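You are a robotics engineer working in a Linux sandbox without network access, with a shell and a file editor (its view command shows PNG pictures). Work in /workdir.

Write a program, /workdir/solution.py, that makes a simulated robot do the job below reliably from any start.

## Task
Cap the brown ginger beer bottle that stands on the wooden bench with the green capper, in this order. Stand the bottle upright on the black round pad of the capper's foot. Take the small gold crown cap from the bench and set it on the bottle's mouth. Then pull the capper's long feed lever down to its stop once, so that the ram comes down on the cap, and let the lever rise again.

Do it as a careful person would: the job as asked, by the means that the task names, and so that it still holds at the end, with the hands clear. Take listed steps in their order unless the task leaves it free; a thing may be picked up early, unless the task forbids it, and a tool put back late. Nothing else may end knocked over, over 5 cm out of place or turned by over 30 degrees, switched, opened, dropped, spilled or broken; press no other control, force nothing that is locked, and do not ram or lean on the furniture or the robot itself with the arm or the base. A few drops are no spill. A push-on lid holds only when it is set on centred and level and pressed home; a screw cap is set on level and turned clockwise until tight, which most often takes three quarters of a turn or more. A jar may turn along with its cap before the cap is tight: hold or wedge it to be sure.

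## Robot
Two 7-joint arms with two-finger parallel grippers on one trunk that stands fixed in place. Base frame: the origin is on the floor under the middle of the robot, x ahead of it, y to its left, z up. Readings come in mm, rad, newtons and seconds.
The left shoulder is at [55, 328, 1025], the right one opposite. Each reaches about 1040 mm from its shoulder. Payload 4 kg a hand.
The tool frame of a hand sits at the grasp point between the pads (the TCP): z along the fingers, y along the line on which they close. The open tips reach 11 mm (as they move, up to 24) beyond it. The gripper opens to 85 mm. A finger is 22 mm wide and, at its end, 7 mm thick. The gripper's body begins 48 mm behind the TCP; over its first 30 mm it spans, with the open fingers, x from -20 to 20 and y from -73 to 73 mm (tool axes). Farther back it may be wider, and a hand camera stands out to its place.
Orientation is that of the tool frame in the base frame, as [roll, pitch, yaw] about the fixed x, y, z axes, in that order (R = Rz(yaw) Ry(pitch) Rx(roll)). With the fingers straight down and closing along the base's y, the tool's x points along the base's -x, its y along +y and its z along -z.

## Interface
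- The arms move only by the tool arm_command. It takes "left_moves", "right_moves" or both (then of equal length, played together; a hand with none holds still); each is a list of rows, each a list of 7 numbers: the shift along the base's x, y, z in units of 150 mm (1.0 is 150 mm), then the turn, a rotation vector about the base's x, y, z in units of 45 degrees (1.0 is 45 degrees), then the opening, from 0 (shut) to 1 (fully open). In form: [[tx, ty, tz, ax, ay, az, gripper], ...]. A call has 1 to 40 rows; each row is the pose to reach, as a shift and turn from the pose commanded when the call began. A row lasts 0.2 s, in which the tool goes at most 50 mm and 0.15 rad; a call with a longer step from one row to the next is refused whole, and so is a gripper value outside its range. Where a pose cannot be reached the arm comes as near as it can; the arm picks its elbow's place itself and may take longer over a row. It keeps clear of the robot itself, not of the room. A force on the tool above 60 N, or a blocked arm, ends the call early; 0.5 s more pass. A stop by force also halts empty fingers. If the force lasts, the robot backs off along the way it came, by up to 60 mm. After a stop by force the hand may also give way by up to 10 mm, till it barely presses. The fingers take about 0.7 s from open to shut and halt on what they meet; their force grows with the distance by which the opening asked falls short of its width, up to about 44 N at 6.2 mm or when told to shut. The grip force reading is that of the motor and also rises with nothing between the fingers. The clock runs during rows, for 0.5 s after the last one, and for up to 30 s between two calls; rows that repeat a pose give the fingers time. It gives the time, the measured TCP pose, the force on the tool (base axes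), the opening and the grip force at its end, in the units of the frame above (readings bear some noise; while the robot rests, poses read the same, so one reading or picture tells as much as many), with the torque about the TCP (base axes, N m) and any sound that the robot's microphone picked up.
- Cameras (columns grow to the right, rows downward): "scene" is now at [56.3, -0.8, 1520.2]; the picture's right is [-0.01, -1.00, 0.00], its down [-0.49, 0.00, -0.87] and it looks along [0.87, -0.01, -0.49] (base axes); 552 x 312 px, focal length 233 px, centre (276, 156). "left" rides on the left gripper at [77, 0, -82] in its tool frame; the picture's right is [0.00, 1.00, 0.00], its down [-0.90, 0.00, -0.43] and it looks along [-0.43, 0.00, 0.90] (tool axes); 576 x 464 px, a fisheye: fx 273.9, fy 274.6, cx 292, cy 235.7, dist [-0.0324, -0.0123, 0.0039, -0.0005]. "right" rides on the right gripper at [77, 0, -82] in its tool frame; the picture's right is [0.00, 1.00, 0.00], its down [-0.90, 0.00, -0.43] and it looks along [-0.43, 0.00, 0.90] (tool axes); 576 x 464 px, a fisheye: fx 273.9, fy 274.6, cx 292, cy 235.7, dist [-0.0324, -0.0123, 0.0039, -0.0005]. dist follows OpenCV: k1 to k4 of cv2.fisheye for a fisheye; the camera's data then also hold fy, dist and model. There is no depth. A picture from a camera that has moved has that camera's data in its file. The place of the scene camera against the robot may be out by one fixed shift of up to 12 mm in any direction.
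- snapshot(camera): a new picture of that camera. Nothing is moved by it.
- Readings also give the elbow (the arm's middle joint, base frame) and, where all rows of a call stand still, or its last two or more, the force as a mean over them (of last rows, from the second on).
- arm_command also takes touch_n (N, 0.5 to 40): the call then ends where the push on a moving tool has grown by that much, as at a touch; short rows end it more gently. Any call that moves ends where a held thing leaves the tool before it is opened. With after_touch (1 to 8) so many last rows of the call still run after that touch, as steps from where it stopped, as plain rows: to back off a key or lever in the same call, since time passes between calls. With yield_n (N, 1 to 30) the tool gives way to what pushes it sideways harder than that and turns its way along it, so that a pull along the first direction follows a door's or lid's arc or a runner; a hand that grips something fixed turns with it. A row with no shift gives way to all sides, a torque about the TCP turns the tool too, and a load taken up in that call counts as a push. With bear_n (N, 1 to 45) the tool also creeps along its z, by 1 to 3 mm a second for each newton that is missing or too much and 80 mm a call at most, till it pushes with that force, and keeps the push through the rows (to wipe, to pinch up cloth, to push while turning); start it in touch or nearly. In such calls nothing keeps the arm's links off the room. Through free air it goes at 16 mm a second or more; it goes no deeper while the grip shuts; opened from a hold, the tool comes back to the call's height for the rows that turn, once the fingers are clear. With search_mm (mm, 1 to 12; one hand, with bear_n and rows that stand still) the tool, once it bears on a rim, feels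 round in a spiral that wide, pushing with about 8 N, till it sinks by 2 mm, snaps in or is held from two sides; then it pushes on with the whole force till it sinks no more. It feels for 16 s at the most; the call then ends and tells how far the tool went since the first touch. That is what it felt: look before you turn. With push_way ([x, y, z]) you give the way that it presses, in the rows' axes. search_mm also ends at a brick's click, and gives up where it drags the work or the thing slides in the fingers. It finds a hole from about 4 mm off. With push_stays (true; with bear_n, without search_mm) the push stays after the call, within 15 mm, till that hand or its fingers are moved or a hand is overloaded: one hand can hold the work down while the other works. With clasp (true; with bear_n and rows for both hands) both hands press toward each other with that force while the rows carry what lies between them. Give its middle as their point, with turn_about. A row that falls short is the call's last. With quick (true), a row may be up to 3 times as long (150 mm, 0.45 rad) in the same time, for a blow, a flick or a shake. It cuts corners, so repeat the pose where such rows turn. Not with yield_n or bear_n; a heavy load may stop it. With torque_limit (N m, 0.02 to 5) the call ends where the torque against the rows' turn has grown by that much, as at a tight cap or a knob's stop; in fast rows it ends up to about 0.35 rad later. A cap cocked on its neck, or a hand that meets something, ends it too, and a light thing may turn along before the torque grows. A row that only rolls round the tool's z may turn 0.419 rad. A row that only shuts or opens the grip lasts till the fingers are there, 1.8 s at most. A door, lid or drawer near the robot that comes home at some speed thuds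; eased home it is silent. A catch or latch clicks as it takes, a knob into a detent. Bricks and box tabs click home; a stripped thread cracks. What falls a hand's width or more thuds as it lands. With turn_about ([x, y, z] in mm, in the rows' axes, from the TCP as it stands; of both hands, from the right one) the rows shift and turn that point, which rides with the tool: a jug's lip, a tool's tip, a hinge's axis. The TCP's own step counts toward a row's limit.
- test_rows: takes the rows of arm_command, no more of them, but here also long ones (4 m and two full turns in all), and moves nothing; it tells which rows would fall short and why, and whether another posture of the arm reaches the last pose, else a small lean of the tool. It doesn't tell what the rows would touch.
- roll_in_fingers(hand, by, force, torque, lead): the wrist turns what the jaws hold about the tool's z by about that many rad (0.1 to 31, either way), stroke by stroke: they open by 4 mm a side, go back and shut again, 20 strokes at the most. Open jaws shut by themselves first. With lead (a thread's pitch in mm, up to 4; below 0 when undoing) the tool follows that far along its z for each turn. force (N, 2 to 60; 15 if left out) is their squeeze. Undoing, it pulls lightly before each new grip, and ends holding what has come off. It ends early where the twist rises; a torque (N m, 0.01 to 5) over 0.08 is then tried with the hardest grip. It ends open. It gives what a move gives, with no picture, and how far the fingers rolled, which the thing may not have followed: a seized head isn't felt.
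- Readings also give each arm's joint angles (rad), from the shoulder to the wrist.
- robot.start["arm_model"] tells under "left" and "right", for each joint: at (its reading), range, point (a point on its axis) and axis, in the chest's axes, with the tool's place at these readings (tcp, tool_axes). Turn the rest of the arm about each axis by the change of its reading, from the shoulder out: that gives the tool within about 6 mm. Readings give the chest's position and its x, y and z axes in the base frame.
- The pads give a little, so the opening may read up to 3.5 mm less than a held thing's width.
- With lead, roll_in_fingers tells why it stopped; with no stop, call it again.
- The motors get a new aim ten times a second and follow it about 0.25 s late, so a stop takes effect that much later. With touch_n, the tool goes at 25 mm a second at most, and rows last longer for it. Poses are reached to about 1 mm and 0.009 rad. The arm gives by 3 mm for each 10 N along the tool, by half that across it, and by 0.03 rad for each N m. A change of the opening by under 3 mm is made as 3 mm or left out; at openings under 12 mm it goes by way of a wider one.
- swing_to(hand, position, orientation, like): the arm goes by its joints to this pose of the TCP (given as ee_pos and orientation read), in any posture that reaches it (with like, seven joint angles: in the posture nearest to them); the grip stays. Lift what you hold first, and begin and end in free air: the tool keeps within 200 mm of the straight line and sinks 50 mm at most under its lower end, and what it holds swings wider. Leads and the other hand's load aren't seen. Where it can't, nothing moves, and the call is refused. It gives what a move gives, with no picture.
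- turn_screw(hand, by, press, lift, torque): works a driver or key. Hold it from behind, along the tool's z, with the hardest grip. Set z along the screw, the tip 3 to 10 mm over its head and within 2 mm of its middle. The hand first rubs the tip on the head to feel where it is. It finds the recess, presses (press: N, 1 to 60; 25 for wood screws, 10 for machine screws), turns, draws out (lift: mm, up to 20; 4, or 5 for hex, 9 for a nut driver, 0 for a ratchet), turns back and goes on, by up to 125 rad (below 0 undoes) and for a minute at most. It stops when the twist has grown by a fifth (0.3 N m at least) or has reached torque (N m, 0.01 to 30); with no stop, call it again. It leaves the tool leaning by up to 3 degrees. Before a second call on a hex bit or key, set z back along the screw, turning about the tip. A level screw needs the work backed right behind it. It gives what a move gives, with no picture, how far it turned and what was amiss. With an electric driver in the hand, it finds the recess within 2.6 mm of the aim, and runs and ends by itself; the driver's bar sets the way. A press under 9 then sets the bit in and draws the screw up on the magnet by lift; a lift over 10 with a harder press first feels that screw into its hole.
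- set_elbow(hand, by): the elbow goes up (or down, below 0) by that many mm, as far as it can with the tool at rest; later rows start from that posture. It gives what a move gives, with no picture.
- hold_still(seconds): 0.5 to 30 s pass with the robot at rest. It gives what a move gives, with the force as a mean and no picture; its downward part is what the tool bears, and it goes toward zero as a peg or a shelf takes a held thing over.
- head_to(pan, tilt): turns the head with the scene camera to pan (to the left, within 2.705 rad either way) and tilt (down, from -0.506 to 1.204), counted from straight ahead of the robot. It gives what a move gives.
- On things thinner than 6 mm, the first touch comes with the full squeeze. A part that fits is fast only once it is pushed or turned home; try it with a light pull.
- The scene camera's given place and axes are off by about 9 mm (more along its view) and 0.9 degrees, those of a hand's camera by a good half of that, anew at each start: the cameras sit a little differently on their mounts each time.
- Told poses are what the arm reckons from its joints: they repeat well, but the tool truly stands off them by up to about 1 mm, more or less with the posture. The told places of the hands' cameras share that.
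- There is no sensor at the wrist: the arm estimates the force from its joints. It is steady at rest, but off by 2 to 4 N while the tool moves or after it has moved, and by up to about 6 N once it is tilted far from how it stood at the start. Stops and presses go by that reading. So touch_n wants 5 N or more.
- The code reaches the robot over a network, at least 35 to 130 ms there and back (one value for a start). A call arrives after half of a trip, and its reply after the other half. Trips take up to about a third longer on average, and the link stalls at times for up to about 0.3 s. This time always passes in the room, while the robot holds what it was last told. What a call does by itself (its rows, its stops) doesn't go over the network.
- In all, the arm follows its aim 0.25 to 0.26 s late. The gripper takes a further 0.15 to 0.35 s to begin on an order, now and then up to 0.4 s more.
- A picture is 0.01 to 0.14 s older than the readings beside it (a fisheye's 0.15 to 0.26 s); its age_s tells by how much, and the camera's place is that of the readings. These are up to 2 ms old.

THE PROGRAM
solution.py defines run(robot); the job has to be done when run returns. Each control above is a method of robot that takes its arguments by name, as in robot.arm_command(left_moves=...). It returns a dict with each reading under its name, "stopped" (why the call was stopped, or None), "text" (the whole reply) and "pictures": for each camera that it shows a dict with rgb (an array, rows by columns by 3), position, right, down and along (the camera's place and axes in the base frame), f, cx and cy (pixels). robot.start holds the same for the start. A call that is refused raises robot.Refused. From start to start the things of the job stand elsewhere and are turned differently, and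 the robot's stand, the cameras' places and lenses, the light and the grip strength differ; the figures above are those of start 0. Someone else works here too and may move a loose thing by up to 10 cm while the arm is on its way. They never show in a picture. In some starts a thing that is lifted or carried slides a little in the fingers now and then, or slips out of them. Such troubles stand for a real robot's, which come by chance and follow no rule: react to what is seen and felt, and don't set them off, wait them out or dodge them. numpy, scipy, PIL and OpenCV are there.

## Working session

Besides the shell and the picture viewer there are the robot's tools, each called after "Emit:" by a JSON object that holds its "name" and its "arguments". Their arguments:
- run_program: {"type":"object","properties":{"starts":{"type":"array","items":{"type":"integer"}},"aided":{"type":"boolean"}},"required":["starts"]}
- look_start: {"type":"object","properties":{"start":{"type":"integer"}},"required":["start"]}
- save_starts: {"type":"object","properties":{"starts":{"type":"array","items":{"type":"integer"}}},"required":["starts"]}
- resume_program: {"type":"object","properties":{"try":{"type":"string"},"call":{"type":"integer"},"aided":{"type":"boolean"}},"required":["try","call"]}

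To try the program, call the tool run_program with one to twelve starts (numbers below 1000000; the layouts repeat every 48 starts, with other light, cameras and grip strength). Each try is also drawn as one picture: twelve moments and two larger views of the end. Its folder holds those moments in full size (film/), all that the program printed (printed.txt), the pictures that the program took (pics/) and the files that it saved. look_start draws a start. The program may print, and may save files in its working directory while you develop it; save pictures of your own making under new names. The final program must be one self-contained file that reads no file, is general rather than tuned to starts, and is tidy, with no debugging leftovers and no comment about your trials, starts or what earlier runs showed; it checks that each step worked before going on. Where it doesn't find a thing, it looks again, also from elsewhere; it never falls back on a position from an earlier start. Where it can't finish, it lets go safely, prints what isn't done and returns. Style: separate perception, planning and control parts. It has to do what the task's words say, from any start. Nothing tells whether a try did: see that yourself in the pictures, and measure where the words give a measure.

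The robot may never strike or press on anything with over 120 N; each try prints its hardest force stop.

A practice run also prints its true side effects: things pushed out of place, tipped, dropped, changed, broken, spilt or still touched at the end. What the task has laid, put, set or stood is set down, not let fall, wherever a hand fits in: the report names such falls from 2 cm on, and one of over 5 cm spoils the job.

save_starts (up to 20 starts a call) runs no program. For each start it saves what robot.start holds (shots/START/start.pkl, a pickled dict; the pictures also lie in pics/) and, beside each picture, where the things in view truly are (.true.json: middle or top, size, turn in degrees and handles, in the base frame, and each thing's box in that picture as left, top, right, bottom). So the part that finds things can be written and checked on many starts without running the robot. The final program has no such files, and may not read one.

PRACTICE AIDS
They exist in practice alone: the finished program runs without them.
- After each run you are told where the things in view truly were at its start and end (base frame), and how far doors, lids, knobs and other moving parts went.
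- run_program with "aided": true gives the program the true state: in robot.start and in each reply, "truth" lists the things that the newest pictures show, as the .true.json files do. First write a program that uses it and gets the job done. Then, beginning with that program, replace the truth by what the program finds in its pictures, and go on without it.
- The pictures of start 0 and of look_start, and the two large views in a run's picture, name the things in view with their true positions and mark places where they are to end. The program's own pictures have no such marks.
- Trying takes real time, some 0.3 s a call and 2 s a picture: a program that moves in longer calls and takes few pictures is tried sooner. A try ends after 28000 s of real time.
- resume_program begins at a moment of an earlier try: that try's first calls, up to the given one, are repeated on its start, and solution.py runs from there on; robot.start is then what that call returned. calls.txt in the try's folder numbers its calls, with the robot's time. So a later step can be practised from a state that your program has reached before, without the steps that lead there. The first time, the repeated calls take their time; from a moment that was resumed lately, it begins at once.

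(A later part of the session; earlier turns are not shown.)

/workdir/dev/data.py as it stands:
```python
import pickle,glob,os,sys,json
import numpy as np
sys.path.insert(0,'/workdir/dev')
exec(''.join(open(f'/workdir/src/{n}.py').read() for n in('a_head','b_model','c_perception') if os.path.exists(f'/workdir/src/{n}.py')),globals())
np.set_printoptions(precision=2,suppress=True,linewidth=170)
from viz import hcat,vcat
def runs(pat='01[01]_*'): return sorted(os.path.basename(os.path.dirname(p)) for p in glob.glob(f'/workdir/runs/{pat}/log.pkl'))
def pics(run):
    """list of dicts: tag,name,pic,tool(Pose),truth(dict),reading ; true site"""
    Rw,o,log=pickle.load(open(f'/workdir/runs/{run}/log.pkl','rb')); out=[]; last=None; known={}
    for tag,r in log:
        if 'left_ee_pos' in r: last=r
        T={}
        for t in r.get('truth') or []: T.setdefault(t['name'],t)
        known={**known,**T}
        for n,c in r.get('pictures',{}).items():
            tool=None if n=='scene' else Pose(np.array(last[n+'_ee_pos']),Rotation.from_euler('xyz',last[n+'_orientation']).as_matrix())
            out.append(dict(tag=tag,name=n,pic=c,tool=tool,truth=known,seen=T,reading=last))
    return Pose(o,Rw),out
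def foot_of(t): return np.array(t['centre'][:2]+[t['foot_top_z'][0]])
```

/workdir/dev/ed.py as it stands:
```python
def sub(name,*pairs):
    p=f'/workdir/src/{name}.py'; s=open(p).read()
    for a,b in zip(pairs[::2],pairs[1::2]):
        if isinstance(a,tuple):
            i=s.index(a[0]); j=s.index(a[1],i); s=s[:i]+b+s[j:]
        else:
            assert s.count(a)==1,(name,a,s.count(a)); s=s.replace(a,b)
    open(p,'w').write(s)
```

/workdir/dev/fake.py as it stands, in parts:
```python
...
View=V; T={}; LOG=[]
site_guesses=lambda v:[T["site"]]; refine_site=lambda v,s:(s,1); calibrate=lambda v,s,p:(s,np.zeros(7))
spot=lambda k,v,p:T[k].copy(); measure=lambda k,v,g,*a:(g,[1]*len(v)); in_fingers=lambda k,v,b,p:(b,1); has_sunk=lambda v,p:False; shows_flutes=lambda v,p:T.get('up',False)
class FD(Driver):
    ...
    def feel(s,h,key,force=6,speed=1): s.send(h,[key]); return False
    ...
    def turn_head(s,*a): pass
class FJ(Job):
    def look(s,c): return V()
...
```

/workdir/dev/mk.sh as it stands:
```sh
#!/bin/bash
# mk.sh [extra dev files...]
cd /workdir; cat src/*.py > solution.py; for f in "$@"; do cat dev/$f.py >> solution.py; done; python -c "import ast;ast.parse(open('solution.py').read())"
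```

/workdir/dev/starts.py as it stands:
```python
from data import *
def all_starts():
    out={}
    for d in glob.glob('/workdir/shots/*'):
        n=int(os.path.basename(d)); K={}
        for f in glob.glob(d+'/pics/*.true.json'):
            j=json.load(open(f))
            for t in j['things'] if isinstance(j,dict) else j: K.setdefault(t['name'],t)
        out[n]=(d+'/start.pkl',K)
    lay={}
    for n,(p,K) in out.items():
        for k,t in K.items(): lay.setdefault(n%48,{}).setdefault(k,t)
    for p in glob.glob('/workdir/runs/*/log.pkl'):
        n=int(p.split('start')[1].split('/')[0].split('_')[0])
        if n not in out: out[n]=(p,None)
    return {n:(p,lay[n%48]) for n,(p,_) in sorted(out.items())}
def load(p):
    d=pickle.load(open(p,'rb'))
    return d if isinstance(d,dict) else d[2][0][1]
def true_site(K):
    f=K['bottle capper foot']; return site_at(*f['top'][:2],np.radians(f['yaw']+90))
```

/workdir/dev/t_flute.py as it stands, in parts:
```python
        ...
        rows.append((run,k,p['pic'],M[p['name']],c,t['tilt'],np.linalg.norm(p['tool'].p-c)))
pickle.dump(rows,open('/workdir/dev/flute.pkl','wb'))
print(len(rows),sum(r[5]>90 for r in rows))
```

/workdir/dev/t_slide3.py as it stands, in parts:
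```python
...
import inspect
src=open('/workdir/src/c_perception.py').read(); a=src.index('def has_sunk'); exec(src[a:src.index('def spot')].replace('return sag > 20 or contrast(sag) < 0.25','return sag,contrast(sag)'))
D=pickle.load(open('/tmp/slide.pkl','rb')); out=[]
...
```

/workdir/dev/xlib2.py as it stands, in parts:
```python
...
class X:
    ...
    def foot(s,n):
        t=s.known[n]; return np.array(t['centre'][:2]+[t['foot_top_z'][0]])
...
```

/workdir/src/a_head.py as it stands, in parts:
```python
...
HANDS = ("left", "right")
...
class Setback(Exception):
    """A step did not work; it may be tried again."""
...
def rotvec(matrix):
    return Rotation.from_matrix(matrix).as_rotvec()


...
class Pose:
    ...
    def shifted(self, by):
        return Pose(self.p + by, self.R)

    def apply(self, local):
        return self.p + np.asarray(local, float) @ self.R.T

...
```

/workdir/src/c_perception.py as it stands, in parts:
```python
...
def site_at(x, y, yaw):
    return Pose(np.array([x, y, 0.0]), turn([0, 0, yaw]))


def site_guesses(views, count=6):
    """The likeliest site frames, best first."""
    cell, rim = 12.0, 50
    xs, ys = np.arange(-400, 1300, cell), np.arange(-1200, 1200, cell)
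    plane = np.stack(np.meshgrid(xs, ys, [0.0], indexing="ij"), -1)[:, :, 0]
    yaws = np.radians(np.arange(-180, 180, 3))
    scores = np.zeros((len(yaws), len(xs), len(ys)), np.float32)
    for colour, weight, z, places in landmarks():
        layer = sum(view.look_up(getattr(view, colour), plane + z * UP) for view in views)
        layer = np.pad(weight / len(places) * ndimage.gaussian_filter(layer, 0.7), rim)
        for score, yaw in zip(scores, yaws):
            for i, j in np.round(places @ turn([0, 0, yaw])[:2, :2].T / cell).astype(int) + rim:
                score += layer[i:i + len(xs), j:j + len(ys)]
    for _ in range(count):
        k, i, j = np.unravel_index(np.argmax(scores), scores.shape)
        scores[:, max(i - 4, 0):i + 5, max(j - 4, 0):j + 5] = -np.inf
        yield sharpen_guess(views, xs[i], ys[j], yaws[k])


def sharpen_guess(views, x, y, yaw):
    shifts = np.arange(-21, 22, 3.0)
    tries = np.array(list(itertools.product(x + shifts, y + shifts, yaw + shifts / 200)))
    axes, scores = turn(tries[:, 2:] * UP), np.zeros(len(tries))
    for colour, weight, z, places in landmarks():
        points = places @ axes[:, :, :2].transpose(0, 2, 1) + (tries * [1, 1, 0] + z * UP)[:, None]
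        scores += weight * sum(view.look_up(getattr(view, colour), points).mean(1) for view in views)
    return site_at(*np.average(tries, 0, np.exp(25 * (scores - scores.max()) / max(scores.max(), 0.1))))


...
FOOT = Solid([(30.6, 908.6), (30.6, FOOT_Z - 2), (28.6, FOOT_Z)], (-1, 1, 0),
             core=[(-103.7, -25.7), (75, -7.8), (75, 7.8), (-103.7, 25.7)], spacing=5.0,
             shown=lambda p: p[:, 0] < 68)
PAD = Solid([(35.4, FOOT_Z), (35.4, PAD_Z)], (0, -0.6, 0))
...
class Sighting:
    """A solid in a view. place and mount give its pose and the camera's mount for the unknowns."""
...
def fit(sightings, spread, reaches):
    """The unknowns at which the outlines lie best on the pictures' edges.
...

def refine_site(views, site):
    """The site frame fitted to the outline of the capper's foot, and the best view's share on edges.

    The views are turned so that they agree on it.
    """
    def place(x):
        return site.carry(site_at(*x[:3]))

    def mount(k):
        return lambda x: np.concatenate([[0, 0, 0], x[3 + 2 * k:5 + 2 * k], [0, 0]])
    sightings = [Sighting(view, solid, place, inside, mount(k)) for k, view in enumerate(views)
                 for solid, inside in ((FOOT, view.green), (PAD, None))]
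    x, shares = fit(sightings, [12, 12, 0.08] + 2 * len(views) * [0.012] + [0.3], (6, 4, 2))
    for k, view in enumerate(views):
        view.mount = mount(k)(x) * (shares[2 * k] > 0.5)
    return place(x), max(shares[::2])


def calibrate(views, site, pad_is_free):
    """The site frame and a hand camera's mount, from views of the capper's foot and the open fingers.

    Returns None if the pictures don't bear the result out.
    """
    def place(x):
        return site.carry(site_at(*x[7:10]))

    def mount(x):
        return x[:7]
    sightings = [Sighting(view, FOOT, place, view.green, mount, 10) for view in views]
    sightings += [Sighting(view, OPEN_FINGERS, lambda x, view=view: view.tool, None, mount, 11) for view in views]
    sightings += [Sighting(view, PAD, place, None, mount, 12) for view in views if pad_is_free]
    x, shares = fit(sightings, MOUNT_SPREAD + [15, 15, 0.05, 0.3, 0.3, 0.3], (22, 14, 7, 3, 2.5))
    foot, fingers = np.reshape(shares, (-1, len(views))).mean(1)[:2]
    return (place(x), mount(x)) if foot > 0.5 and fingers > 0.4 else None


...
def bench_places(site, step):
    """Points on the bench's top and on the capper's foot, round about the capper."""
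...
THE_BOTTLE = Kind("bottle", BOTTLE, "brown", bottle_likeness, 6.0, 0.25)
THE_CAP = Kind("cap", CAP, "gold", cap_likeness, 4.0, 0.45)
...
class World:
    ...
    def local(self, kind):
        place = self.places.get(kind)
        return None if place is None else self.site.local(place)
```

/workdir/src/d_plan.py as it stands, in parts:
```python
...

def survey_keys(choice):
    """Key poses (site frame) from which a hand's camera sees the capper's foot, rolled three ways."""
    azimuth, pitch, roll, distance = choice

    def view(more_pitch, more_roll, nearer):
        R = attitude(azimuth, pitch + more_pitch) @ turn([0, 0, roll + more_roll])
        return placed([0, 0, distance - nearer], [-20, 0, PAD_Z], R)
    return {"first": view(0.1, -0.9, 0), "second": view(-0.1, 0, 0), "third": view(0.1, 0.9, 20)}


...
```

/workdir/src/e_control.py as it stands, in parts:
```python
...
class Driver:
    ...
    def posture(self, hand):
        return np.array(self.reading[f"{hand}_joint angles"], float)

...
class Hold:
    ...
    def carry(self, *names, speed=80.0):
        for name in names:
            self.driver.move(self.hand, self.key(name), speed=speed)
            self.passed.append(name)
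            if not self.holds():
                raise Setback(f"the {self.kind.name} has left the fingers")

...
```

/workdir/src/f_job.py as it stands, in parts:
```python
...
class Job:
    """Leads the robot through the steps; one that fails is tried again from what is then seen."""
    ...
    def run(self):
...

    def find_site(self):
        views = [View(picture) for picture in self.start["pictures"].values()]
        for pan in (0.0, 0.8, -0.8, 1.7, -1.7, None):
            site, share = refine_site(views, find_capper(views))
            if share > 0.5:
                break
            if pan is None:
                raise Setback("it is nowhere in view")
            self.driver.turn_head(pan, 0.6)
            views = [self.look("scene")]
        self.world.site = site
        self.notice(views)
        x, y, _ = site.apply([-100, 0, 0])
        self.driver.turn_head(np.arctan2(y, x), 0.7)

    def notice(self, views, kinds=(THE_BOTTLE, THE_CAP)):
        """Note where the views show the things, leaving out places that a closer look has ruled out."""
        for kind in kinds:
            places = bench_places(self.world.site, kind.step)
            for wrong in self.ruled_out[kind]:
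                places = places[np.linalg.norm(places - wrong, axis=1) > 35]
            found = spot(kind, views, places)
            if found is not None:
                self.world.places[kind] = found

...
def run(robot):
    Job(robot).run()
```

```bash
cd /workdir/dev; python - <<'E'
import sys; sys.path.insert(0,'/workdir/dev')
from ed import sub
sub('c_perception',
("    for _ in range(count):\n        k, i, j","def sharpen_guess"),
'''    guesses = []
    for _ in range(count):
        k, i, j = np.unravel_index(np.argmax(scores), scores.shape)
        scores[np.cos(yaws - yaws[k]) > 0.9, max(i - 4, 0):i + 5, max(j - 4, 0):j + 5] = -np.inf
        guesses.append(sharpen_guess(views, xs[i], ys[j], yaws[k]))
    return guesses


''',
("def refine_site(views, site):","def calibrate("),
'''def refine_site(views, site):
    """The site frame fitted to the outline of the capper's foot.

    Also returns, for each view, its share of that outline on edges and the turn by which it agrees with the others.
    """
    def place(x):
        return site.carry(site_at(*x[:3]))

    def mount(k):
        return lambda x: np.concatenate([[0, 0, 0], x[3 + 2 * k:5 + 2 * k], [0, 0]])
    sightings = [Sighting(view, solid, place, inside, mount(k)) for k, view in enumerate(views)
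                 for solid, inside in ((FOOT, view.green), (PAD, None))]
    x, shares = fit(sightings, [12, 12, 0.08] + 2 * len(views) * [0.012] + [0.3], (6, 4, 2))
    return place(x), shares[::2], [mount(k)(x) for k in range(len(views))]


def find_capper(views):
    """The site frame, or None if no view bears one out. The views that do are turned to agree on it."""
    fits = [refine_site(views, guess) for guess in site_guesses(views)]
    site, shares, mounts = max(fits, key=lambda found: max(found[1]))
    for view, share, mount in zip(views, shares, mounts):
        view.mount = mount * (share > 0.5)
    return site if max(shares) > 0.5 else None


''')
sub('d_plan',
'''def survey_keys(choice):''','''def peering_poses(arm, posture):
    """Poses in which a hand, drawn up and toward the robot's middle, rolls its camera round."""
    inward = np.array([-50.0, -50.0 * np.sign(arm.points[0, 1]), 100.0])
    return [arm.pose(posture - np.sign(posture[6]) * roll * np.eye(7)[6]).shifted(inward) for roll in (0, 0.75, 1.5)]


def survey_keys(choice):''')
sub('f_job',
("    def find_site(self):","    def notice("),
'''    def outlooks(self):
        """Views to search for the capper: as the cameras stand, then with the head turned, then the hands."""
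        yield [View(picture) for picture in self.start["pictures"].values()]
        for pan in (0.0, 0.8, -0.8, 1.7, -1.7):
            self.driver.turn_head(pan, 0.6)
            yield [self.look("scene")]
        for hand in HANDS:
            for pose in peering_poses(self.planner.arms[hand], np.array(self.start[f"{hand}_joint angles"])):
                self.driver.feel(hand, pose, 10.0, speed=60)
                yield [self.look(camera) for camera in ("scene", hand)]

    def find_site(self):
        for views in self.outlooks():
            site = self.world.site = find_capper(views)
            if site:
                self.notice(views)
                x, y, _ = site.apply([-100, 0, 0])
                self.driver.turn_head(np.arctan2(y, x), 0.7)
                return
        raise Setback("it is nowhere in view")

''')
E
sed -i 's/^site_guesses=lambda v:\[T\["site"\]\];/find_capper=lambda v:T["site"];/' fake.py
cat > t_start.py <<'E'
from starts import *
import time
A=all_starts(); ns=list(A)[int(sys.argv[1])::2]
for n in ns:
    p,K=A[n]; st=load(p)
    if st.get('time_s',0)>0 or len(st['pictures'])<3: continue
    S=true_site(K); views=[View(q) for q in st['pictures'].values()]; t=time.time()
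    def err(s): return round(np.linalg.norm(S.local(s.p))),round(np.degrees(rotvec(s.R@S.R.T))[2],1)
    s=find_capper(views); t=time.time()-t; r=[]
    for kind,name in((THE_BOTTLE,'ginger beer bottle'),(THE_CAP,'crown cap')):
        f=spot(kind,views,bench_places(s,kind.step)); r.append(-1 if f is None else round(np.linalg.norm((f-K[name]['centre'])[:2])))
    wrong=0; single=[]
    for name,q in st['pictures'].items():
        v=[View(q)]; F=[refine_site(v,g) for g in site_guesses(v)]
        wrong=max([wrong]+[f[1][0] for f in F if err(f[0])[0]>35 or abs(err(f[0])[1])>6])
        b=max(F,key=lambda f:f[1][0]); single.append(f'{name[0]}:{b[1][0]:.2f}/{err(b[0])[0]}/{err(b[0])[1]}' if b[1][0]>.45 else name[0]+':-')
    print(n%48,n,*err(s),'things',*r,'wrong',round(wrong,2),*single,f'{t:.1f}s',flush=True)
E
export OMP_NUM_THREADS=1; python -W ignore t_start.py 0 > /tmp/s0.txt 2>&1 & python -W ignore t_start.py 1 > /tmp/s1.txt 2>&1; wait; cat /tmp/s0.txt /tmp/s1.txt | sort -n > /tmp/s.txt; wc -l /tmp/s.txt; awk '$3>13 || $4>2 || $4<-2 || $6<0 || $6>20 || $7>20 || $9>0.4' /tmp/s.txt; echo; awk '$2<36' /tmp/s.txt
```

```text
179 /tmp/s.txt
0 144 2 0.3 things 7 2 wrong 0.43 s:1.00/22/0.5 r:0.95/14/-0.4 l:0.73/3/0.6 1.1s
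1 1 8 -0.3 things 8 11 wrong 0.45 s:1.00/6/-1.0 r:1.00/7/-0.3 l:- 1.1s
1 193 2 0.2 things 3 623 wrong 0.46 s:0.63/4/0.3 r:0.98/2/0.1 l:0.46/104/-62.3 1.0s
1 241 10 -0.9 things 6 13 wrong 0.56 s:0.97/26/-0.1 r:0.93/6/0.3 l:0.56/46/-107.8 1.0s
1 289 7 0.2 things 8 -1 wrong 0.6 s:0.76/3/0.4 r:1.00/5/0.3 l:0.60/92/-59.8 1.3s
1 49 2 -0.1 things 2 3 wrong 0.72 s:0.98/5/-0.4 r:0.99/2/0.1 l:- 1.1s
1 529 4 -0.0 things 5 4 wrong 0.75 s:0.86/4/0.1 r:1.00/4/-0.0 l:0.56/61/-109.8 1.0s
3 243 7 -0.3 things 5 7 wrong 0.41 s:0.88/12/-0.7 r:0.92/10/-0.3 l:0.56/4/-1.0 1.2s
3 3 3 0.1 things 4 3 wrong 0.61 s:0.75/4/-0.6 r:0.99/5/0.1 l:0.66/7/-0.1 1.2s
3 483 7 -0.1 things 6 8 wrong 0.54 s:1.00/19/-0.0 r:0.99/8/-0.8 l:0.67/6/-0.3 1.2s
3 531 7 -0.3 things 5 10 wrong 0.41 s:0.99/5/0.0 r:1.00/2/-0.2 l:0.65/11/-0.6 1.0s
4 484 2 -0.4 things 3 3 wrong 0.49 s:0.98/16/0.5 r:0.92/13/-0.6 l:0.67/1/-0.7 1.1s
4 52 1 -0.1 things 5 3 wrong 0.43 s:1.00/22/-0.0 r:1.00/8/-0.1 l:0.73/2/-0.0 1.2s
5 485 6 -0.4 things 6 3 wrong 0.46 s:0.62/7/-0.3 r:0.98/19/0.4 l:0.64/5/-0.8 1.0s
6 150 7 -0.8 things 6 10 wrong 0.49 s:0.89/7/-0.9 r:0.75/4/0.1 l:0.74/8/-1.1 1.2s
6 534 6 -0.2 things 3 10 wrong 0.49 s:0.83/18/0.6 r:0.45/15/0.1 l:0.54/5/-0.9 1.7s
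6 54 9 -0.4 things 3 11 wrong 0.45 s:0.90/17/0.0 r:0.64/7/0.2 l:0.63/8/-0.5 1.1s
6 6 7 -1.2 things 9 16 wrong 0.46 s:0.90/17/-1.4 r:0.79/8/-0.2 l:0.64/7/-1.2 1.1s
7 487 5 0.1 things 3 6 wrong 0.67 s:0.70/14/0.4 r:1.00/4/0.3 l:0.81/4/-0.1 1.1s
8 152 4 -0.5 things 3 4 wrong 0.41 s:0.98/18/-1.8 r:0.93/11/-0.2 l:0.79/4/-0.8 1.1s
8 488 3 -0.0 things 1 6 wrong 0.44 s:1.00/3/-0.5 r:1.00/3/0.1 l:0.90/0/-0.2 1.2s
8 536 9 -0.2 things 5 9 wrong 0.45 s:0.98/27/-0.2 r:1.00/14/-0.1 l:0.91/4/-0.8 1.2s
9 489 3 0.1 things 4 2 wrong 0.49 s:1.00/9/0.3 r:1.00/7/-0.5 l:- 1.0s
9 537 4 0.6 things 2 2 wrong 0.44 s:0.95/18/-0.1 r:1.00/1/0.3 l:- 1.0s
10 10 3 -0.2 things 8 4 wrong 0.48 s:0.98/28/0.6 r:1.00/3/-0.3 l:0.59/1/-0.3 1.1s
10 490 5 0.0 things 6 5 wrong 0.47 s:0.95/10/0.3 r:0.90/3/0.2 l:0.47/55/-81.2 1.0s
11 107 3 -0.3 things 8 18 wrong 0.44 s:- r:0.99/3/-0.4 l:- 1.1s
11 203 5 -0.5 things 22 14 wrong 0.46 s:- r:1.00/5/-0.7 l:- 1.7s
11 251 3 -0.6 things -1 11 wrong 0.36 s:- r:0.98/5/-1.0 l:- 1.0s
11 347 2 -0.5 things 25 24 wrong 0.35 s:- r:0.98/2/-0.6 l:- 1.0s
11 443 7 -0.1 things 7 31 wrong 0.35 s:- r:1.00/7/-0.1 l:- 1.0s
11 491 5 0.6 things 7 29 wrong 0.68 s:- r:1.00/7/0.4 l:- 1.3s
11 539 4 -0.7 things 4 13 wrong 0.6 s:- r:1.00/4/-0.7 l:- 1.0s
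11 683 5 -1.5 things 10 12 wrong 0.47 s:- r:0.94/3/-1.8 l:- 1.3s
11 731 5 0.1 things 15 5 wrong 0.64 s:0.48/511/176.3 r:1.00/5/0.1 l:- 1.0s
11 779 8 0.9 things 6 26 wrong 0.7 s:- r:1.00/5/1.1 l:- 1.1s
11 827 7 -0.1 things 54 10 wrong 0.56 s:- r:1.00/7/0.0 l:- 1.2s
11 875 5 -1.2 things -1 23 wrong 0.38 s:- r:1.00/3/-1.4 l:- 1.0s
11 923 8 0.4 things 7 10 wrong 0.69 s:- r:0.99/10/0.6 l:- 1.0s
11 971 4 0.4 things 2 29 wrong 0.63 s:- r:1.00/5/0.3 l:- 1.0s
12 12 7 -0.3 things 7 10 wrong 0.89 s:1.00/4/-0.1 r:0.97/6/-0.2 l:0.49/11/1.8 1.2s
12 204 5 0.3 things 5 7 wrong 0.43 s:1.00/16/0.2 r:0.97/4/0.2 l:- 1.2s
12 300 2 0.4 things 3 2 wrong 0.99 s:0.99/42/1.0 r:0.97/6/0.4 l:- 1.6s
12 492 6 -0.3 things 5 6 wrong 0.81 s:0.97/11/0.2 r:0.97/8/-0.4 l:0.47/1/1.9 1.0s
13 13 2 -0.1 things 7 2 wrong 0.44 s:0.98/12/-0.5 r:0.98/8/-0.0 l:0.94/3/-0.1 1.1s
13 253 2 0.5 things 3 5 wrong 0.42 s:0.98/24/0.0 r:0.98/4/0.7 l:0.90/4/0.3 1.1s
13 541 8 -0.4 things 5 9 wrong 0.42 s:0.97/10/-0.0 r:0.99/10/0.1 l:0.96/6/0.6 1.2s
13 61 6 -0.4 things 5 8 wrong 0.42 s:1.00/30/0.2 r:0.99/9/0.2 l:0.88/4/-0.8 1.2s
14 14 3 0.6 things 2 1 wrong 1.0 s:1.00/16/-0.4 r:1.00/10/0.6 l:0.46/5/0.7 1.0s
15 15 3 -0.2 things 2 4 wrong 0.99 s:0.99/34/-0.3 r:0.99/4/-0.1 l:0.59/2/-1.0 1.1s
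15 543 7 -0.0 things 7 9 wrong 0.42 s:0.94/9/-1.0 r:0.95/4/0.1 l:- 1.1s
16 496 8 0.1 things 10 7 wrong 0.5 s:1.00/23/-0.0 r:1.00/7/0.0 l:0.98/6/-0.0 0.9s
16 64 6 -0.1 things 2 7 wrong 0.67 s:0.99/23/0.6 r:1.00/3/-0.1 l:0.86/4/-0.2 1.0s
17 545 16 -0.2 things 15 13 wrong 0.4 s:0.99/27/-0.8 r:0.98/10/0.1 l:- 1.4s
18 18 5 0.0 things 5 16 wrong 0.41 s:0.79/11/-0.8 r:- l:0.77/7/0.2 1.0s
18 498 4 0.0 things 5 4 wrong 0.76 s:0.78/10/0.4 r:- l:0.84/1/-0.1 1.4s
18 546 3 -1.0 things 10 7 wrong 0.41 s:0.78/16/-0.3 r:- l:0.73/3/-1.5 1.3s
19 499 5 0.2 things 1 6 wrong 0.43 s:1.00/6/-0.1 r:1.00/8/0.6 l:0.67/6/-0.5 1.0s
19 547 0 0.6 things 2 1 wrong 0.46 s:0.99/19/0.3 r:1.00/6/0.4 l:0.57/4/0.4 1.0s
20 164 3 -0.1 things 5 3 wrong 0.45 s:0.97/15/-0.0 r:0.63/15/0.1 l:- 1.0s
20 20 3 0.4 things 5 2 wrong 0.47 s:1.00/10/0.6 r:0.62/7/0.4 l:0.48/5/-0.2 1.2s
20 500 10 0.0 things 6 9 wrong 0.47 s:0.97/24/-0.1 r:0.64/9/0.3 l:0.52/17/-1.5 1.1s
20 548 3 0.4 things 8 2 wrong 0.45 s:0.96/19/-0.2 r:0.82/6/0.6 l:0.48/13/-1.0 1.5s
21 117 5 -0.2 things 8 4 wrong 0.77 s:1.00/9/0.6 r:1.00/5/-0.6 l:- 1.1s
21 213 5 0.3 things 4 6 wrong 0.69 s:0.99/10/-0.2 r:0.98/6/0.3 l:- 1.2s
21 261 31 0.1 things 26 11 wrong 0.96 s:0.96/37/-0.2 r:0.98/11/0.2 l:0.56/103/-98.8 1.0s
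21 501 6 -0.7 things 9 7 wrong 0.79 s:0.86/16/-0.8 r:1.00/7/-0.7 l:0.55/88/-98.1 1.0s
21 549 4 -0.1 things 5 3 wrong 0.8 s:1.00/24/0.1 r:0.99/5/-0.2 l:- 1.6s
22 166 4 -0.5 things 6 4 wrong 0.76 s:0.60/26/3.1 r:0.99/6/-0.6 l:0.91/6/-0.7 1.1s
22 22 7 -0.2 things 8 8 wrong 0.47 s:0.70/19/-0.2 r:0.96/6/-0.2 l:0.60/32/-0.1 1.2s
22 502 8 -0.4 things 14 8 wrong 0.73 s:0.72/27/0.1 r:1.00/9/-0.5 l:0.85/21/-0.3 1.1s
22 550 3 -0.1 things 4 5 wrong 0.75 s:0.74/14/0.1 r:0.99/3/-0.3 l:0.84/19/-1.7 0.9s
23 503 4 0.5 things 2 3 wrong 0.42 s:0.99/5/0.8 r:1.00/10/0.0 l:0.66/8/-0.2 1.2s
24 24 4 -0.3 things 9 8 wrong 0.41 s:0.99/19/-0.2 r:0.99/3/-0.3 l:0.72/3/-0.4 1.2s
25 169 3 -0.7 things 3 4 wrong 0.48 s:0.97/3/0.1 r:1.00/2/-0.4 l:0.64/8/-0.9 1.2s
25 505 4 0.2 things 5 5 wrong 0.49 s:0.96/13/-0.1 r:0.90/7/-0.2 l:0.68/7/0.4 1.0s
26 170 3 0.5 things 2 5 wrong 0.42 s:0.99/6/-0.7 r:1.00/4/0.7 l:- 1.2s
26 26 16 -0.5 things 4 17 wrong 0.35 s:0.91/19/-0.7 r:0.87/8/-0.2 l:- 1.1s
27 27 3 -0.2 things 7 7 wrong 0.41 s:1.00/17/-0.8 r:0.52/5/0.2 l:0.60/2/-0.6 1.1s
27 507 4 -0.1 things 4 11 wrong 0.42 s:1.00/17/-0.8 r:0.57/8/-0.1 l:0.63/2/-0.2 0.9s
27 555 4 -0.9 things 3 8 wrong 0.41 s:0.95/11/0.6 r:0.65/10/-0.5 l:0.60/3/-0.5 1.3s
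27 75 7 -0.9 things 8 14 wrong 1.0 s:1.00/21/-0.8 r:0.57/8/-2.1 l:0.67/9/-0.4 1.0s
28 220 7 0.5 things 10 8 wrong 0.43 s:0.98/2/-0.8 r:1.00/6/0.0 l:0.73/7/1.0 1.0s
28 28 8 0.4 things 8 7 wrong 0.44 s:0.98/24/-0.1 r:1.00/9/-0.1 l:0.66/9/0.8 1.1s
28 556 1 -0.5 things 10 1 wrong 0.42 s:1.00/21/-0.5 r:1.00/4/-0.9 l:0.72/2/-0.2 1.1s
29 221 4 0.3 things 5 3 wrong 0.49 s:0.99/13/0.3 r:1.00/9/0.1 l:- 1.0s
30 174 6 -0.5 things 2 4 wrong 0.52 s:0.72/11/-0.5 r:0.72/2/0.4 l:0.73/4/-0.9 1.0s
30 30 4 -0.4 things 5 2 wrong 0.42 s:0.75/5/-1.0 r:0.73/6/0.1 l:0.67/4/-0.3 1.2s
30 510 11 0.4 things 1 7 wrong 0.51 s:0.76/16/-0.2 r:0.71/15/-0.1 l:0.74/9/-0.2 1.1s
30 558 4 0.0 things 2 3 wrong 0.48 s:0.74/18/0.3 r:0.73/6/-0.1 l:0.70/5/0.0 1.1s
31 175 4 -0.1 things 2 5 wrong 0.42 s:0.99/6/0.2 r:1.00/7/-0.3 l:0.66/6/-0.8 1.2s
32 128 7 0.1 things 1 5 wrong 0.43 s:0.67/16/0.8 r:0.99/8/0.1 l:0.66/4/-0.2 1.3s
32 32 7 -0.5 things 6 5 wrong 0.51 s:0.65/17/-0.2 r:1.00/8/-0.2 l:0.57/10/-0.9 1.0s
32 560 8 0.1 things 5 6 wrong 0.45 s:0.71/32/-0.6 r:1.00/9/-0.1 l:0.68/6/-0.3 1.1s
33 177 1 -0.3 things 5 1 wrong 0.41 s:1.00/10/-0.1 r:1.00/6/-0.1 l:0.79/3/-0.3 1.0s
33 33 6 -0.0 things 5 10 wrong 0.43 s:0.99/3/-1.1 r:1.00/7/0.0 l:0.78/5/0.2 1.1s
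33 513 5 -0.4 things 4 11 wrong 0.41 s:0.99/14/0.1 r:0.91/4/-0.7 l:0.73/3/-0.5 1.2s
33 561 6 -0.1 things 7 9 wrong 0.43 s:1.00/9/-1.4 r:1.00/12/-0.0 l:0.77/5/0.0 1.1s
34 178 6 0.3 things 7 5 wrong 0.48 s:0.98/17/0.8 r:0.99/5/0.2 l:0.62/4/-0.7 1.3s
34 514 3 -0.6 things 2 2 wrong 0.41 s:0.99/3/-0.5 r:1.00/6/-0.4 l:0.57/5/-0.7 0.9s
34 562 7 -0.2 things 9 7 wrong 0.47 s:1.00/21/0.1 r:1.00/7/-0.7 l:0.60/8/-0.4 1.1s
35 515 6 0.0 things 10 4 wrong 0.54 s:0.97/4/0.4 r:0.96/9/-0.1 l:0.47/5/-0.3 1.3s

0 0 1 -0.4 things 1 3 wrong 0.4 s:0.98/8/-0.3 r:0.98/11/-0.2 l:0.61/7/-0.6 1.1s
1 1 8 -0.3 things 8 11 wrong 0.45 s:1.00/6/-1.0 r:1.00/7/-0.3 l:- 1.1s
2 2 5 0.2 things 2 3 wrong 0.38 s:0.98/21/-0.5 r:0.99/6/-0.2 l:- 1.0s
3 3 3 0.1 things 4 3 wrong 0.61 s:0.75/4/-0.6 r:0.99/5/0.1 l:0.66/7/-0.1 1.2s
4 4 7 0.1 things 4 5 wrong 0.38 s:1.00/23/-0.4 r:1.00/6/-0.3 l:0.68/9/-0.1 1.2s
5 5 6 -0.5 things 4 6 wrong 0.37 s:0.65/14/-0.3 r:1.00/2/-0.2 l:0.73/5/-0.6 1.1s
6 6 7 -1.2 things 9 16 wrong 0.46 s:0.90/17/-1.4 r:0.79/8/-0.2 l:0.64/7/-1.2 1.1s
7 7 3 -0.2 things 3 5 wrong 0.37 s:0.64/20/0.2 r:0.99/8/0.8 l:0.83/5/-0.8 1.4s
8 8 4 0.2 things 4 5 wrong 0.39 s:0.98/6/0.5 r:1.00/9/0.5 l:0.89/2/-0.5 1.1s
9 9 7 0.6 things 4 4 wrong 0.38 s:0.98/9/0.8 r:1.00/9/0.1 l:- 1.3s
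10 10 3 -0.2 things 8 4 wrong 0.48 s:0.98/28/0.6 r:1.00/3/-0.3 l:0.59/1/-0.3 1.1s
11 11 4 -0.8 things 4 16 wrong 0.39 s:- r:1.00/3/-0.9 l:- 1.0s
12 12 7 -0.3 things 7 10 wrong 0.89 s:1.00/4/-0.1 r:0.97/6/-0.2 l:0.49/11/1.8 1.2s
13 13 2 -0.1 things 7 2 wrong 0.44 s:0.98/12/-0.5 r:0.98/8/-0.0 l:0.94/3/-0.1 1.1s
14 14 3 0.6 things 2 1 wrong 1.0 s:1.00/16/-0.4 r:1.00/10/0.6 l:0.46/5/0.7 1.0s
15 15 3 -0.2 things 2 4 wrong 0.99 s:0.99/34/-0.3 r:0.99/4/-0.1 l:0.59/2/-1.0 1.1s
16 16 10 0.5 things 9 5 wrong 0.4 s:0.97/24/0.5 r:1.00/11/0.3 l:0.98/8/-0.0 1.1s
17 17 5 0.3 things 2 7 wrong 0.38 s:0.97/16/-1.1 r:0.80/8/0.5 l:- 1.0s
18 18 5 0.0 things 5 16 wrong 0.41 s:0.79/11/-0.8 r:- l:0.77/7/0.2 1.0s
19 19 6 0.7 things 8 3 wrong 0.38 s:0.91/12/0.4 r:0.99/17/0.2 l:0.59/4/0.5 1.0s
20 20 3 0.4 things 5 2 wrong 0.47 s:1.00/10/0.6 r:0.62/7/0.4 l:0.48/5/-0.2 1.2s
21 21 7 -0.3 things 7 7 wrong 0.38 s:0.96/13/-0.3 r:1.00/8/-0.2 l:- 1.1s
22 22 7 -0.2 things 8 8 wrong 0.47 s:0.70/19/-0.2 r:0.96/6/-0.2 l:0.60/32/-0.1 1.2s
23 23 3 0.0 things 1 1 wrong 0.38 s:1.00/13/0.3 r:0.97/10/0.6 l:0.67/1/-0.4 1.1s
24 24 4 -0.3 things 9 8 wrong 0.41 s:0.99/19/-0.2 r:0.99/3/-0.3 l:0.72/3/-0.4 1.2s
25 25 5 0.6 things 5 7 wrong 0.4 s:0.97/32/-0.6 r:1.00/5/0.4 l:0.72/6/0.4 1.1s
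26 26 16 -0.5 things 4 17 wrong 0.35 s:0.91/19/-0.7 r:0.87/8/-0.2 l:- 1.1s
27 27 3 -0.2 things 7 7 wrong 0.41 s:1.00/17/-0.8 r:0.52/5/0.2 l:0.60/2/-0.6 1.1s
28 28 8 0.4 things 8 7 wrong 0.44 s:0.98/24/-0.1 r:1.00/9/-0.1 l:0.66/9/0.8 1.1s
29 29 7 0.0 things 4 8 wrong 0.37 s:1.00/4/0.5 r:1.00/7/-0.7 l:- 1.0s
30 30 4 -0.4 things 5 2 wrong 0.42 s:0.75/5/-1.0 r:0.73/6/0.1 l:0.67/4/-0.3 1.2s
31 31 8 0.2 things 5 8 wrong 0.4 s:0.97/19/-0.2 r:1.00/9/0.6 l:0.72/6/-0.9 1.3s
32 32 7 -0.5 things 6 5 wrong 0.51 s:0.65/17/-0.2 r:1.00/8/-0.2 l:0.57/10/-0.9 1.0s
33 33 6 -0.0 things 5 10 wrong 0.43 s:0.99/3/-1.1 r:1.00/7/0.0 l:0.78/5/0.2 1.1s
34 34 0 -0.5 things 3 1 wrong 0.39 s:1.00/9/-0.7 r:0.98/5/0.4 l:0.64/5/-1.3 1.0s
35 35 3 -0.1 things 3 4 wrong 0.4 s:0.97/25/-1.1 r:1.00/9/-0.1 l:0.47/20/0.6 1.0s
```

```bash
cd /workdir/dev; python - <<'E'
import sys; sys.path.insert(0,'/workdir/dev')
from ed import sub
sub('c_perception',"key=lambda found: max(found[1]))","key=lambda found: np.square(found[1]).sum())","return site if max(shares) > 0.5 else None","return site if max(shares) > 0.62 else None")
E
cat > t_start.py <<'E'
from starts import *
import time
A=all_starts(); ns=list(A)[int(sys.argv[1])::2]
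for n in ns:
    p,K=A[n]; st=load(p)
    if st.get('time_s',0)>0 or len(st['pictures'])<3: continue
    S=true_site(K); views=[View(q) for q in st['pictures'].values()]
    def err(s): return (round(np.linalg.norm(S.local(s.p))),round(np.degrees(rotvec(s.R@S.R.T))[2],1)) if s else (-1,0)
    s=find_capper(views); r=[]
    for kind,name in((THE_BOTTLE,'ginger beer bottle'),(THE_CAP,'crown cap')):
        f=spot(kind,views,bench_places(s,kind.step)); r.append(-1 if f is None else round(np.linalg.norm((f-K[name]['centre'])[:2])))
    print(n%48,n,*err(s),'things',*r,'single',*[err(find_capper([View(q)]))[0] for q in st['pictures'].values()],flush=True)
E
export OMP_NUM_THREADS=1; python -W ignore t_start.py 0 > /tmp/s0.txt 2>&1 & python -W ignore t_start.py 1 > /tmp/s1.txt 2>&1; wait; cat /tmp/s0.txt /tmp/s1.txt | sort -n > /tmp/s.txt; wc -l /tmp/s.txt; awk '$3>13 || $3<0 || $4>2 || $4<-2 || $6<0 || $6>20 || $7>20 || $9>35 || $10>25 || $11>25' /tmp/s.txt
```

```text
179 /tmp/s.txt
1 193 2 0.2 things 3 623 single 4 2 -1
11 203 5 -0.5 things 22 14 single -1 5 -1
11 251 3 -0.6 things -1 11 single -1 5 -1
11 347 2 -0.5 things 25 24 single -1 2 -1
11 443 7 -0.1 things 7 31 single -1 7 -1
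11 491 5 0.6 things 7 29 single -1 7 -1
11 779 8 0.9 things 6 26 single -1 5 -1
11 827 7 -0.1 things 54 10 single -1 7 -1
11 875 5 -1.2 things -1 23 single -1 3 -1
11 971 4 0.4 things 2 29 single -1 5 -1
12 300 2 0.4 things 3 2 single 42 6 -1
17 545 16 -0.2 things 15 13 single 27 10 -1
21 261 31 0.1 things 26 11 single 37 11 -1
26 26 16 -0.5 things 4 17 single 19 8 -1
```

```bash
cd /workdir/dev; cat > t_261.py <<'E'
from starts import *
A=all_starts()
for n in (261,545,26,203):
    p,K=A[n]; S=true_site(K); views=[View(q) for q in load(p)['pictures'].values()]
    for g in site_guesses(views)[:4]:
        s,sh,m=refine_site(views,g); print(n,S.local(g.p)[:2].round(),S.local(s.p)[:2].round(),np.round(sh,2),(np.array(m)[:,3:5]*1000).round().tolist())
E
OMP_NUM_THREADS=1 python -W ignore t_261.py
```

```text
261 [-9. -2.] [-9. -2.] [0.87 0.44 0.75] [[8.0, -21.0], [17.0, -5.0], [-9.0, -0.0]]
261 [-10. -13.] [ -8. -11.] [0.33 0.1  0.63] [[12.0, -11.0], [9.0, -6.0], [-7.0, -5.0]]
261 [-45.  -2.] [-31.  -1.] [0.96 0.62 0.72] [[-9.0, -10.0], [25.0, -4.0], [-1.0, -6.0]]
261 [-17.   3.] [-16.   1.] [0.41 0.4  0.28] [[2.0, -20.0], [-0.0, -3.0], [4.0, -4.0]]
545 [ -9. -13.] [ -6. -15.] [0.99 0.98 0.09] [[-6.0, -12.0], [-0.0, -4.0], [-18.0, 9.0]]
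545 [-10. -16.] [-14.  -8.] [0.4  0.36 0.26] [[-14.0, -15.0], [11.0, 1.0], [-14.0, -2.0]]
545 [ -8. -14.] [ -7. -17.] [0.35 0.25 0.06] [[-6.0, -9.0], [-1.0, -7.0], [-0.0, 7.0]]
545 [-12. -10.] [-11. -14.] [0.37 0.34 0.23] [[-9.0, -10.0], [4.0, -5.0], [-12.0, 2.0]]
26 [-16.  -4.] [-14.  -8.] [0.91 0.86 0.09] [[10.0, -3.0], [9.0, -9.0], [-13.0, 13.0]]
26 [-21.  -1.] [-18.  -7.] [0.32 0.34 0.16] [[7.0, -3.0], [13.0, -8.0], [-8.0, 8.0]]
26 [-18.  -5.] [-17.  -8.] [0.35 0.22 0.03] [[9.0, -1.0], [9.0, -10.0], [-3.0, 9.0]]
26 [-21.  -3.] [-17.  -9.] [0.27 0.19 0.04] [[9.0, -1.0], [9.0, -11.0], [0.0, 11.0]]
203 [141.  49.] [143.  47.] [0.03 0.12 0.  ] [[4.0, -8.0], [5.0, -2.0], [0.0, 0.0]]
203 [-6. 11.] [-4.  4.] [0.34 1.   0.  ] [[-8.0, 14.0], [3.0, -1.0], [0.0, 0.0]]
203 [128.  86.] [123.  84.] [0.06 0.1  0.  ] [[1.0, 7.0], [-2.0, 6.0], [0.0, 0.0]]
203 [-16.   5.] [-4.  5.] [0.06 0.34 0.  ] [[-7.0, 12.0], [1.0, 0.0], [0.0, 0.0]]
```

```bash
cd /workdir/dev; python - <<'E'
import sys; sys.path.insert(0,'/workdir/dev')
from ed import sub
sub('c_perception',"key=lambda found: np.square(found[1]).sum())","key=lambda found: min(max(found[1]), 0.8))",
'''"""The site frame, or None if no view bears one out. The views that do are turned to agree on it."""''',
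'''"""The likeliest site frame that a view bears out well, or None. Such views are turned to agree on it."""''')
E
export OMP_NUM_THREADS=1; python -W ignore t_start.py 0 > /tmp/s0.txt 2>&1 & python -W ignore t_start.py 1 > /tmp/s1.txt 2>&1; wait; cat /tmp/s0.txt /tmp/s1.txt | sort -n > /tmp/s.txt; wc -l /tmp/s.txt; awk '$3>13 || $3<0 || $4>2 || $4<-2 || $9>35 || $10>25 || $11>25' /tmp/s.txt
cat > x_peer.py <<'E'

def HOOK(job):
    spy=job.driver.robot; k=0
    for views in job.outlooks():
        s=find_capper(views); SAY(k,s and (spy.site.local(s.p)[:2].round(),round(np.degrees(rotvec(s.R@spy.site.R.T))[2],1))); k+=1
    job.outlooks=lambda:iter([views]) if s else Job.outlooks(job)
    job.run()
E
cd ..; dev/mk.sh spy x_peer
```

```text
179 /tmp/s.txt
17 545 16 -0.2 things 15 13 single 27 10 -1
21 261 9 0.2 things 6 8 single 37 11 -1
26 26 16 -0.5 things 4 17 single 19 8 -1
```

Emit:
{"name": "run_program", "arguments": {"starts": [203,827], "aided": true}}

```text
start 203: the program ran to its end; ended at 310 s after 140 calls; force stops 0; side effects: none; picture: runs/032_start203/film.png
truly, at the start (base frame, mm): ginger beer bottle middle [462.0, -515.0, 1011.0], turned 55.0 degrees; bottle capper foot top [290.0, -686.0, 923.0], turned -135.0 degrees; crown cap middle [8.0, -742.0, 908.0], turned -71.0 degrees; left ginger beer bottle's neck top [462.0, -515.0, 1111.0], turned 55.0 degrees; bottle capper lever middle [270.0, -712.0, 1378.0], turned to -0.0 degrees (shut 0.0, open 85.0); fruit press plate middle [552.0, -368.0, 1250.0], slid to 0.0 (shut 0.0, open 172.0); fruit press crank middle [517.0, -334.0, 1312.0], turned to 0.0 degrees (shut 0.0, open 360.0); strawberry middle [541.0, -654.0, 925.0], turned 137.0 degrees; berry bowl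 middle [559.0, -672.0, 926.0], turned 135.0 degrees; strawberry middle [538.0, -690.0, 924.0], turned -135.0 degrees
truly, at the end (base frame, mm): ginger beer bottle middle [290.0, -686.0, 1029.0], turned 29.0 degrees; bottle capper foot top [290.0, -686.0, 923.0], turned -135.0 degrees; left ginger beer bottle's neck top [290.0, -686.0, 1129.0], turned 29.0 degrees; bottle capper lever middle [270.0, -712.0, 1378.0], turned to -0.0 degrees (shut 0.0, open 85.0); capper ram middle [290.0, -686.0, 1232.0], slid to 0.0 (shut 0.0, open 50.0); pickle jar middle [460.0, -788.0, 1549.0], turned -174.0 degrees; hops jar clip middle [515.0, -677.0, 1591.0], turned to -0.0 degrees (shut 0.0, open 80.0); pickle jar middle [388.0, -859.0, 1549.0], turned -95.0 degrees; storage jar middle [551.0, -715.0, 1562.0], turned -137.0 degrees; pickle jar middle [313.0, -929.0, 1549.0], turned -111.0 degrees; hops jar lid middle [551.0, -715.0, 1634.0], turned to -0.0 degrees (shut 0.0, open 125.0); fruit press crank middle [517.0, -334.0, 1312.0], turned to 0.0 degrees (shut 0.0, open 360.0); fruit press plate middle [552.0, -368.0, 1250.0], slid to 0.0 (shut 0.0, open 172.0); can crusher lever middle [1.0, -924.0, 1346.0], turned to -0.0 degrees (shut 0.0, open 85.0)
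truly, parts that move: bottle capper lever turns from 0 (shut) to 85 (open) degrees: -0 at the start, -0 to 54.8 on the way, -0 at the end; fruit press plate slides from 0 (shut) to 172 (open) mm: 0 at the start, 0 to 0 on the way, 0 at the end; fruit press crank turns from 0 (shut) to 360 (open) degrees: 0 at the start, 0 to 0 on the way, 0 at the end; capper ram slides from 0 (shut) to 50 (open) mm: -0 at the start, -0 to 32.2 on the way, 0 at the end; can crusher ram slides from 0 (shut) to 115 (open) mm: -0 at the start, -0 to -0 on the way, -0 at the end; can crusher lever turns from 0 (shut) to 85 (open) degrees: -0 at the start, -0 to -0 on the way, -0 at the end; hops jar clip turns from 0 (shut) to 80 (open) degrees: -0 at the start, -0 to -0 on the way, -0 at the end; hops jar lid turns from 0 (shut) to 125 (open) degrees: -0 at the start, -0 to -0 on the way, -0 at the end
0 (array([-4.,  4.]), np.float64(-0.5)) 1 None 2 None 3 None 4 None 5 None 6 None 7 None 8 None 9 (array([-4.,  4.]), np.float64(-0.5)) 10 (array([1., 6.]), np.float64(-0.7)) 11 (array([3., 2.]), np.float64(-0.9)) Sr45 Br30 [50]w59.3 [69]stood [-0.1 -0.2] [0. 0.] Dslider38 Dslider49 Cr20 MOVED[91] cap [-160. -239.  908.] -> [-188. -117.  908.] tilt 0 hand 208 Cr20 [95]w33.6 [117]capped (array([  0.,  -1., 104.]), 0) Lr52a [136]pulled [-60. -20. 180.] a55.2 8@47.5 5@50.6 6@52.1 7@53.4 12@54.5 23@54.7 31@54.8 
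[140] Done: the bottle stands capped on the pad. 
 t=309.4

start 827: the program ran to its end; ended at 260 s after 131 calls; force stops 0; side effects: none; picture: runs/032_start827/film.png
truly, at the start (base frame, mm): ginger beer bottle middle [462.0, -515.0, 1011.0], turned 55.0 degrees; bottle capper foot top [290.0, -686.0, 923.0], turned -135.0 degrees; crown cap middle [8.0, -742.0, 908.0], turned -71.0 degrees; left ginger beer bottle's neck top [462.0, -515.0, 1111.0], turned 55.0 degrees; bottle capper lever middle [270.0, -712.0, 1378.0], turned to -0.0 degrees (shut 0.0, open 85.0); fruit press plate middle [552.0, -368.0, 1250.0], slid to 0.0 (shut 0.0, open 172.0); fruit press crank middle [517.0, -334.0, 1312.0], turned to 0.0 degrees (shut 0.0, open 360.0); strawberry middle [541.0, -654.0, 925.0], turned 137.0 degrees; berry bowl middle [559.0, -672.0, 926.0], turned 135.0 degrees; strawberry middle [538.0, -690.0, 924.0], turned -135.0 degrees
truly, at the end (base frame, mm): ginger beer bottle middle [290.0, -686.0, 1029.0], turned 30.0 degrees; bottle capper foot top [290.0, -686.0, 923.0], turned -135.0 degrees; left ginger beer bottle's neck top [290.0, -686.0, 1129.0], turned 30.0 degrees; bottle capper lever middle [270.0, -712.0, 1378.0], turned to -0.0 degrees (shut 0.0, open 85.0); pickle jar middle [460.0, -788.0, 1549.0], turned -174.0 degrees; capper ram middle [290.0, -686.0, 1232.0], slid to 0.0 (shut 0.0, open 50.0); pickle jar middle [388.0, -859.0, 1549.0], turned -95.0 degrees; pickle jar middle [313.0, -929.0, 1549.0], turned -111.0 degrees; can crusher lever middle [1.0, -924.0, 1346.0], turned to -0.0 degrees (shut 0.0, open 85.0)
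truly, parts that move: bottle capper lever turns from 0 (shut) to 85 (open) degrees: -0 at the start, -0 to 54.9 on the way, -0 at the end; fruit press plate slides from 0 (shut) to 172 (open) mm: 0 at the start, 0 to 0 on the way, 0 at the end; fruit press crank turns from 0 (shut) to 360 (open) degrees: 0 at the start, 0 to 0 on the way, 0 at the end; capper ram slides from 0 (shut) to 50 (open) mm: -0 at the start, -0 to 32.3 on the way, 0 at the end; can crusher ram slides from 0 (shut) to 115 (open) mm: -0 at the start, -0 to -0 on the way, -0 at the end; can crusher lever turns from 0 (shut) to 85 (open) degrees: -0 at the start, -0 to -0 on the way, -0 at the end
0 (array([-7.,  1.]), np.float64(-0.1)) 1 (array([-9., 13.]), np.float64(-0.6)) 2 None 3 None 4 None 5 None 6 None 7 None 8 None 9 (array([-7.,  2.]), np.float64(0.2)) 10 (array([-5.,  8.]), np.float64(-0.1)) 11 (array([ 1., 10.]), np.float64(-0.2)) Sr62 Br31 [49]w59.5 [68]stood [ 0.8 -0.5] [0. 0.] Dslider52 Cr23 MOVED[83] cap [-160. -239.  908.] -> [ -89. -178.  908.] tilt 0 hand 158 Cr20 [88]w34.0 [110]capped (array([  2.,  -1., 104.]), 0) Lr52 [127]pulled [-75. -20. 180.] a54.8 7@50.4 5@51.9 8@52.7 7@54.4 14@54.6 25@54.8 32@54.9 
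[131] Done: the bottle stands capped on the pad. 
 t=259.8
```

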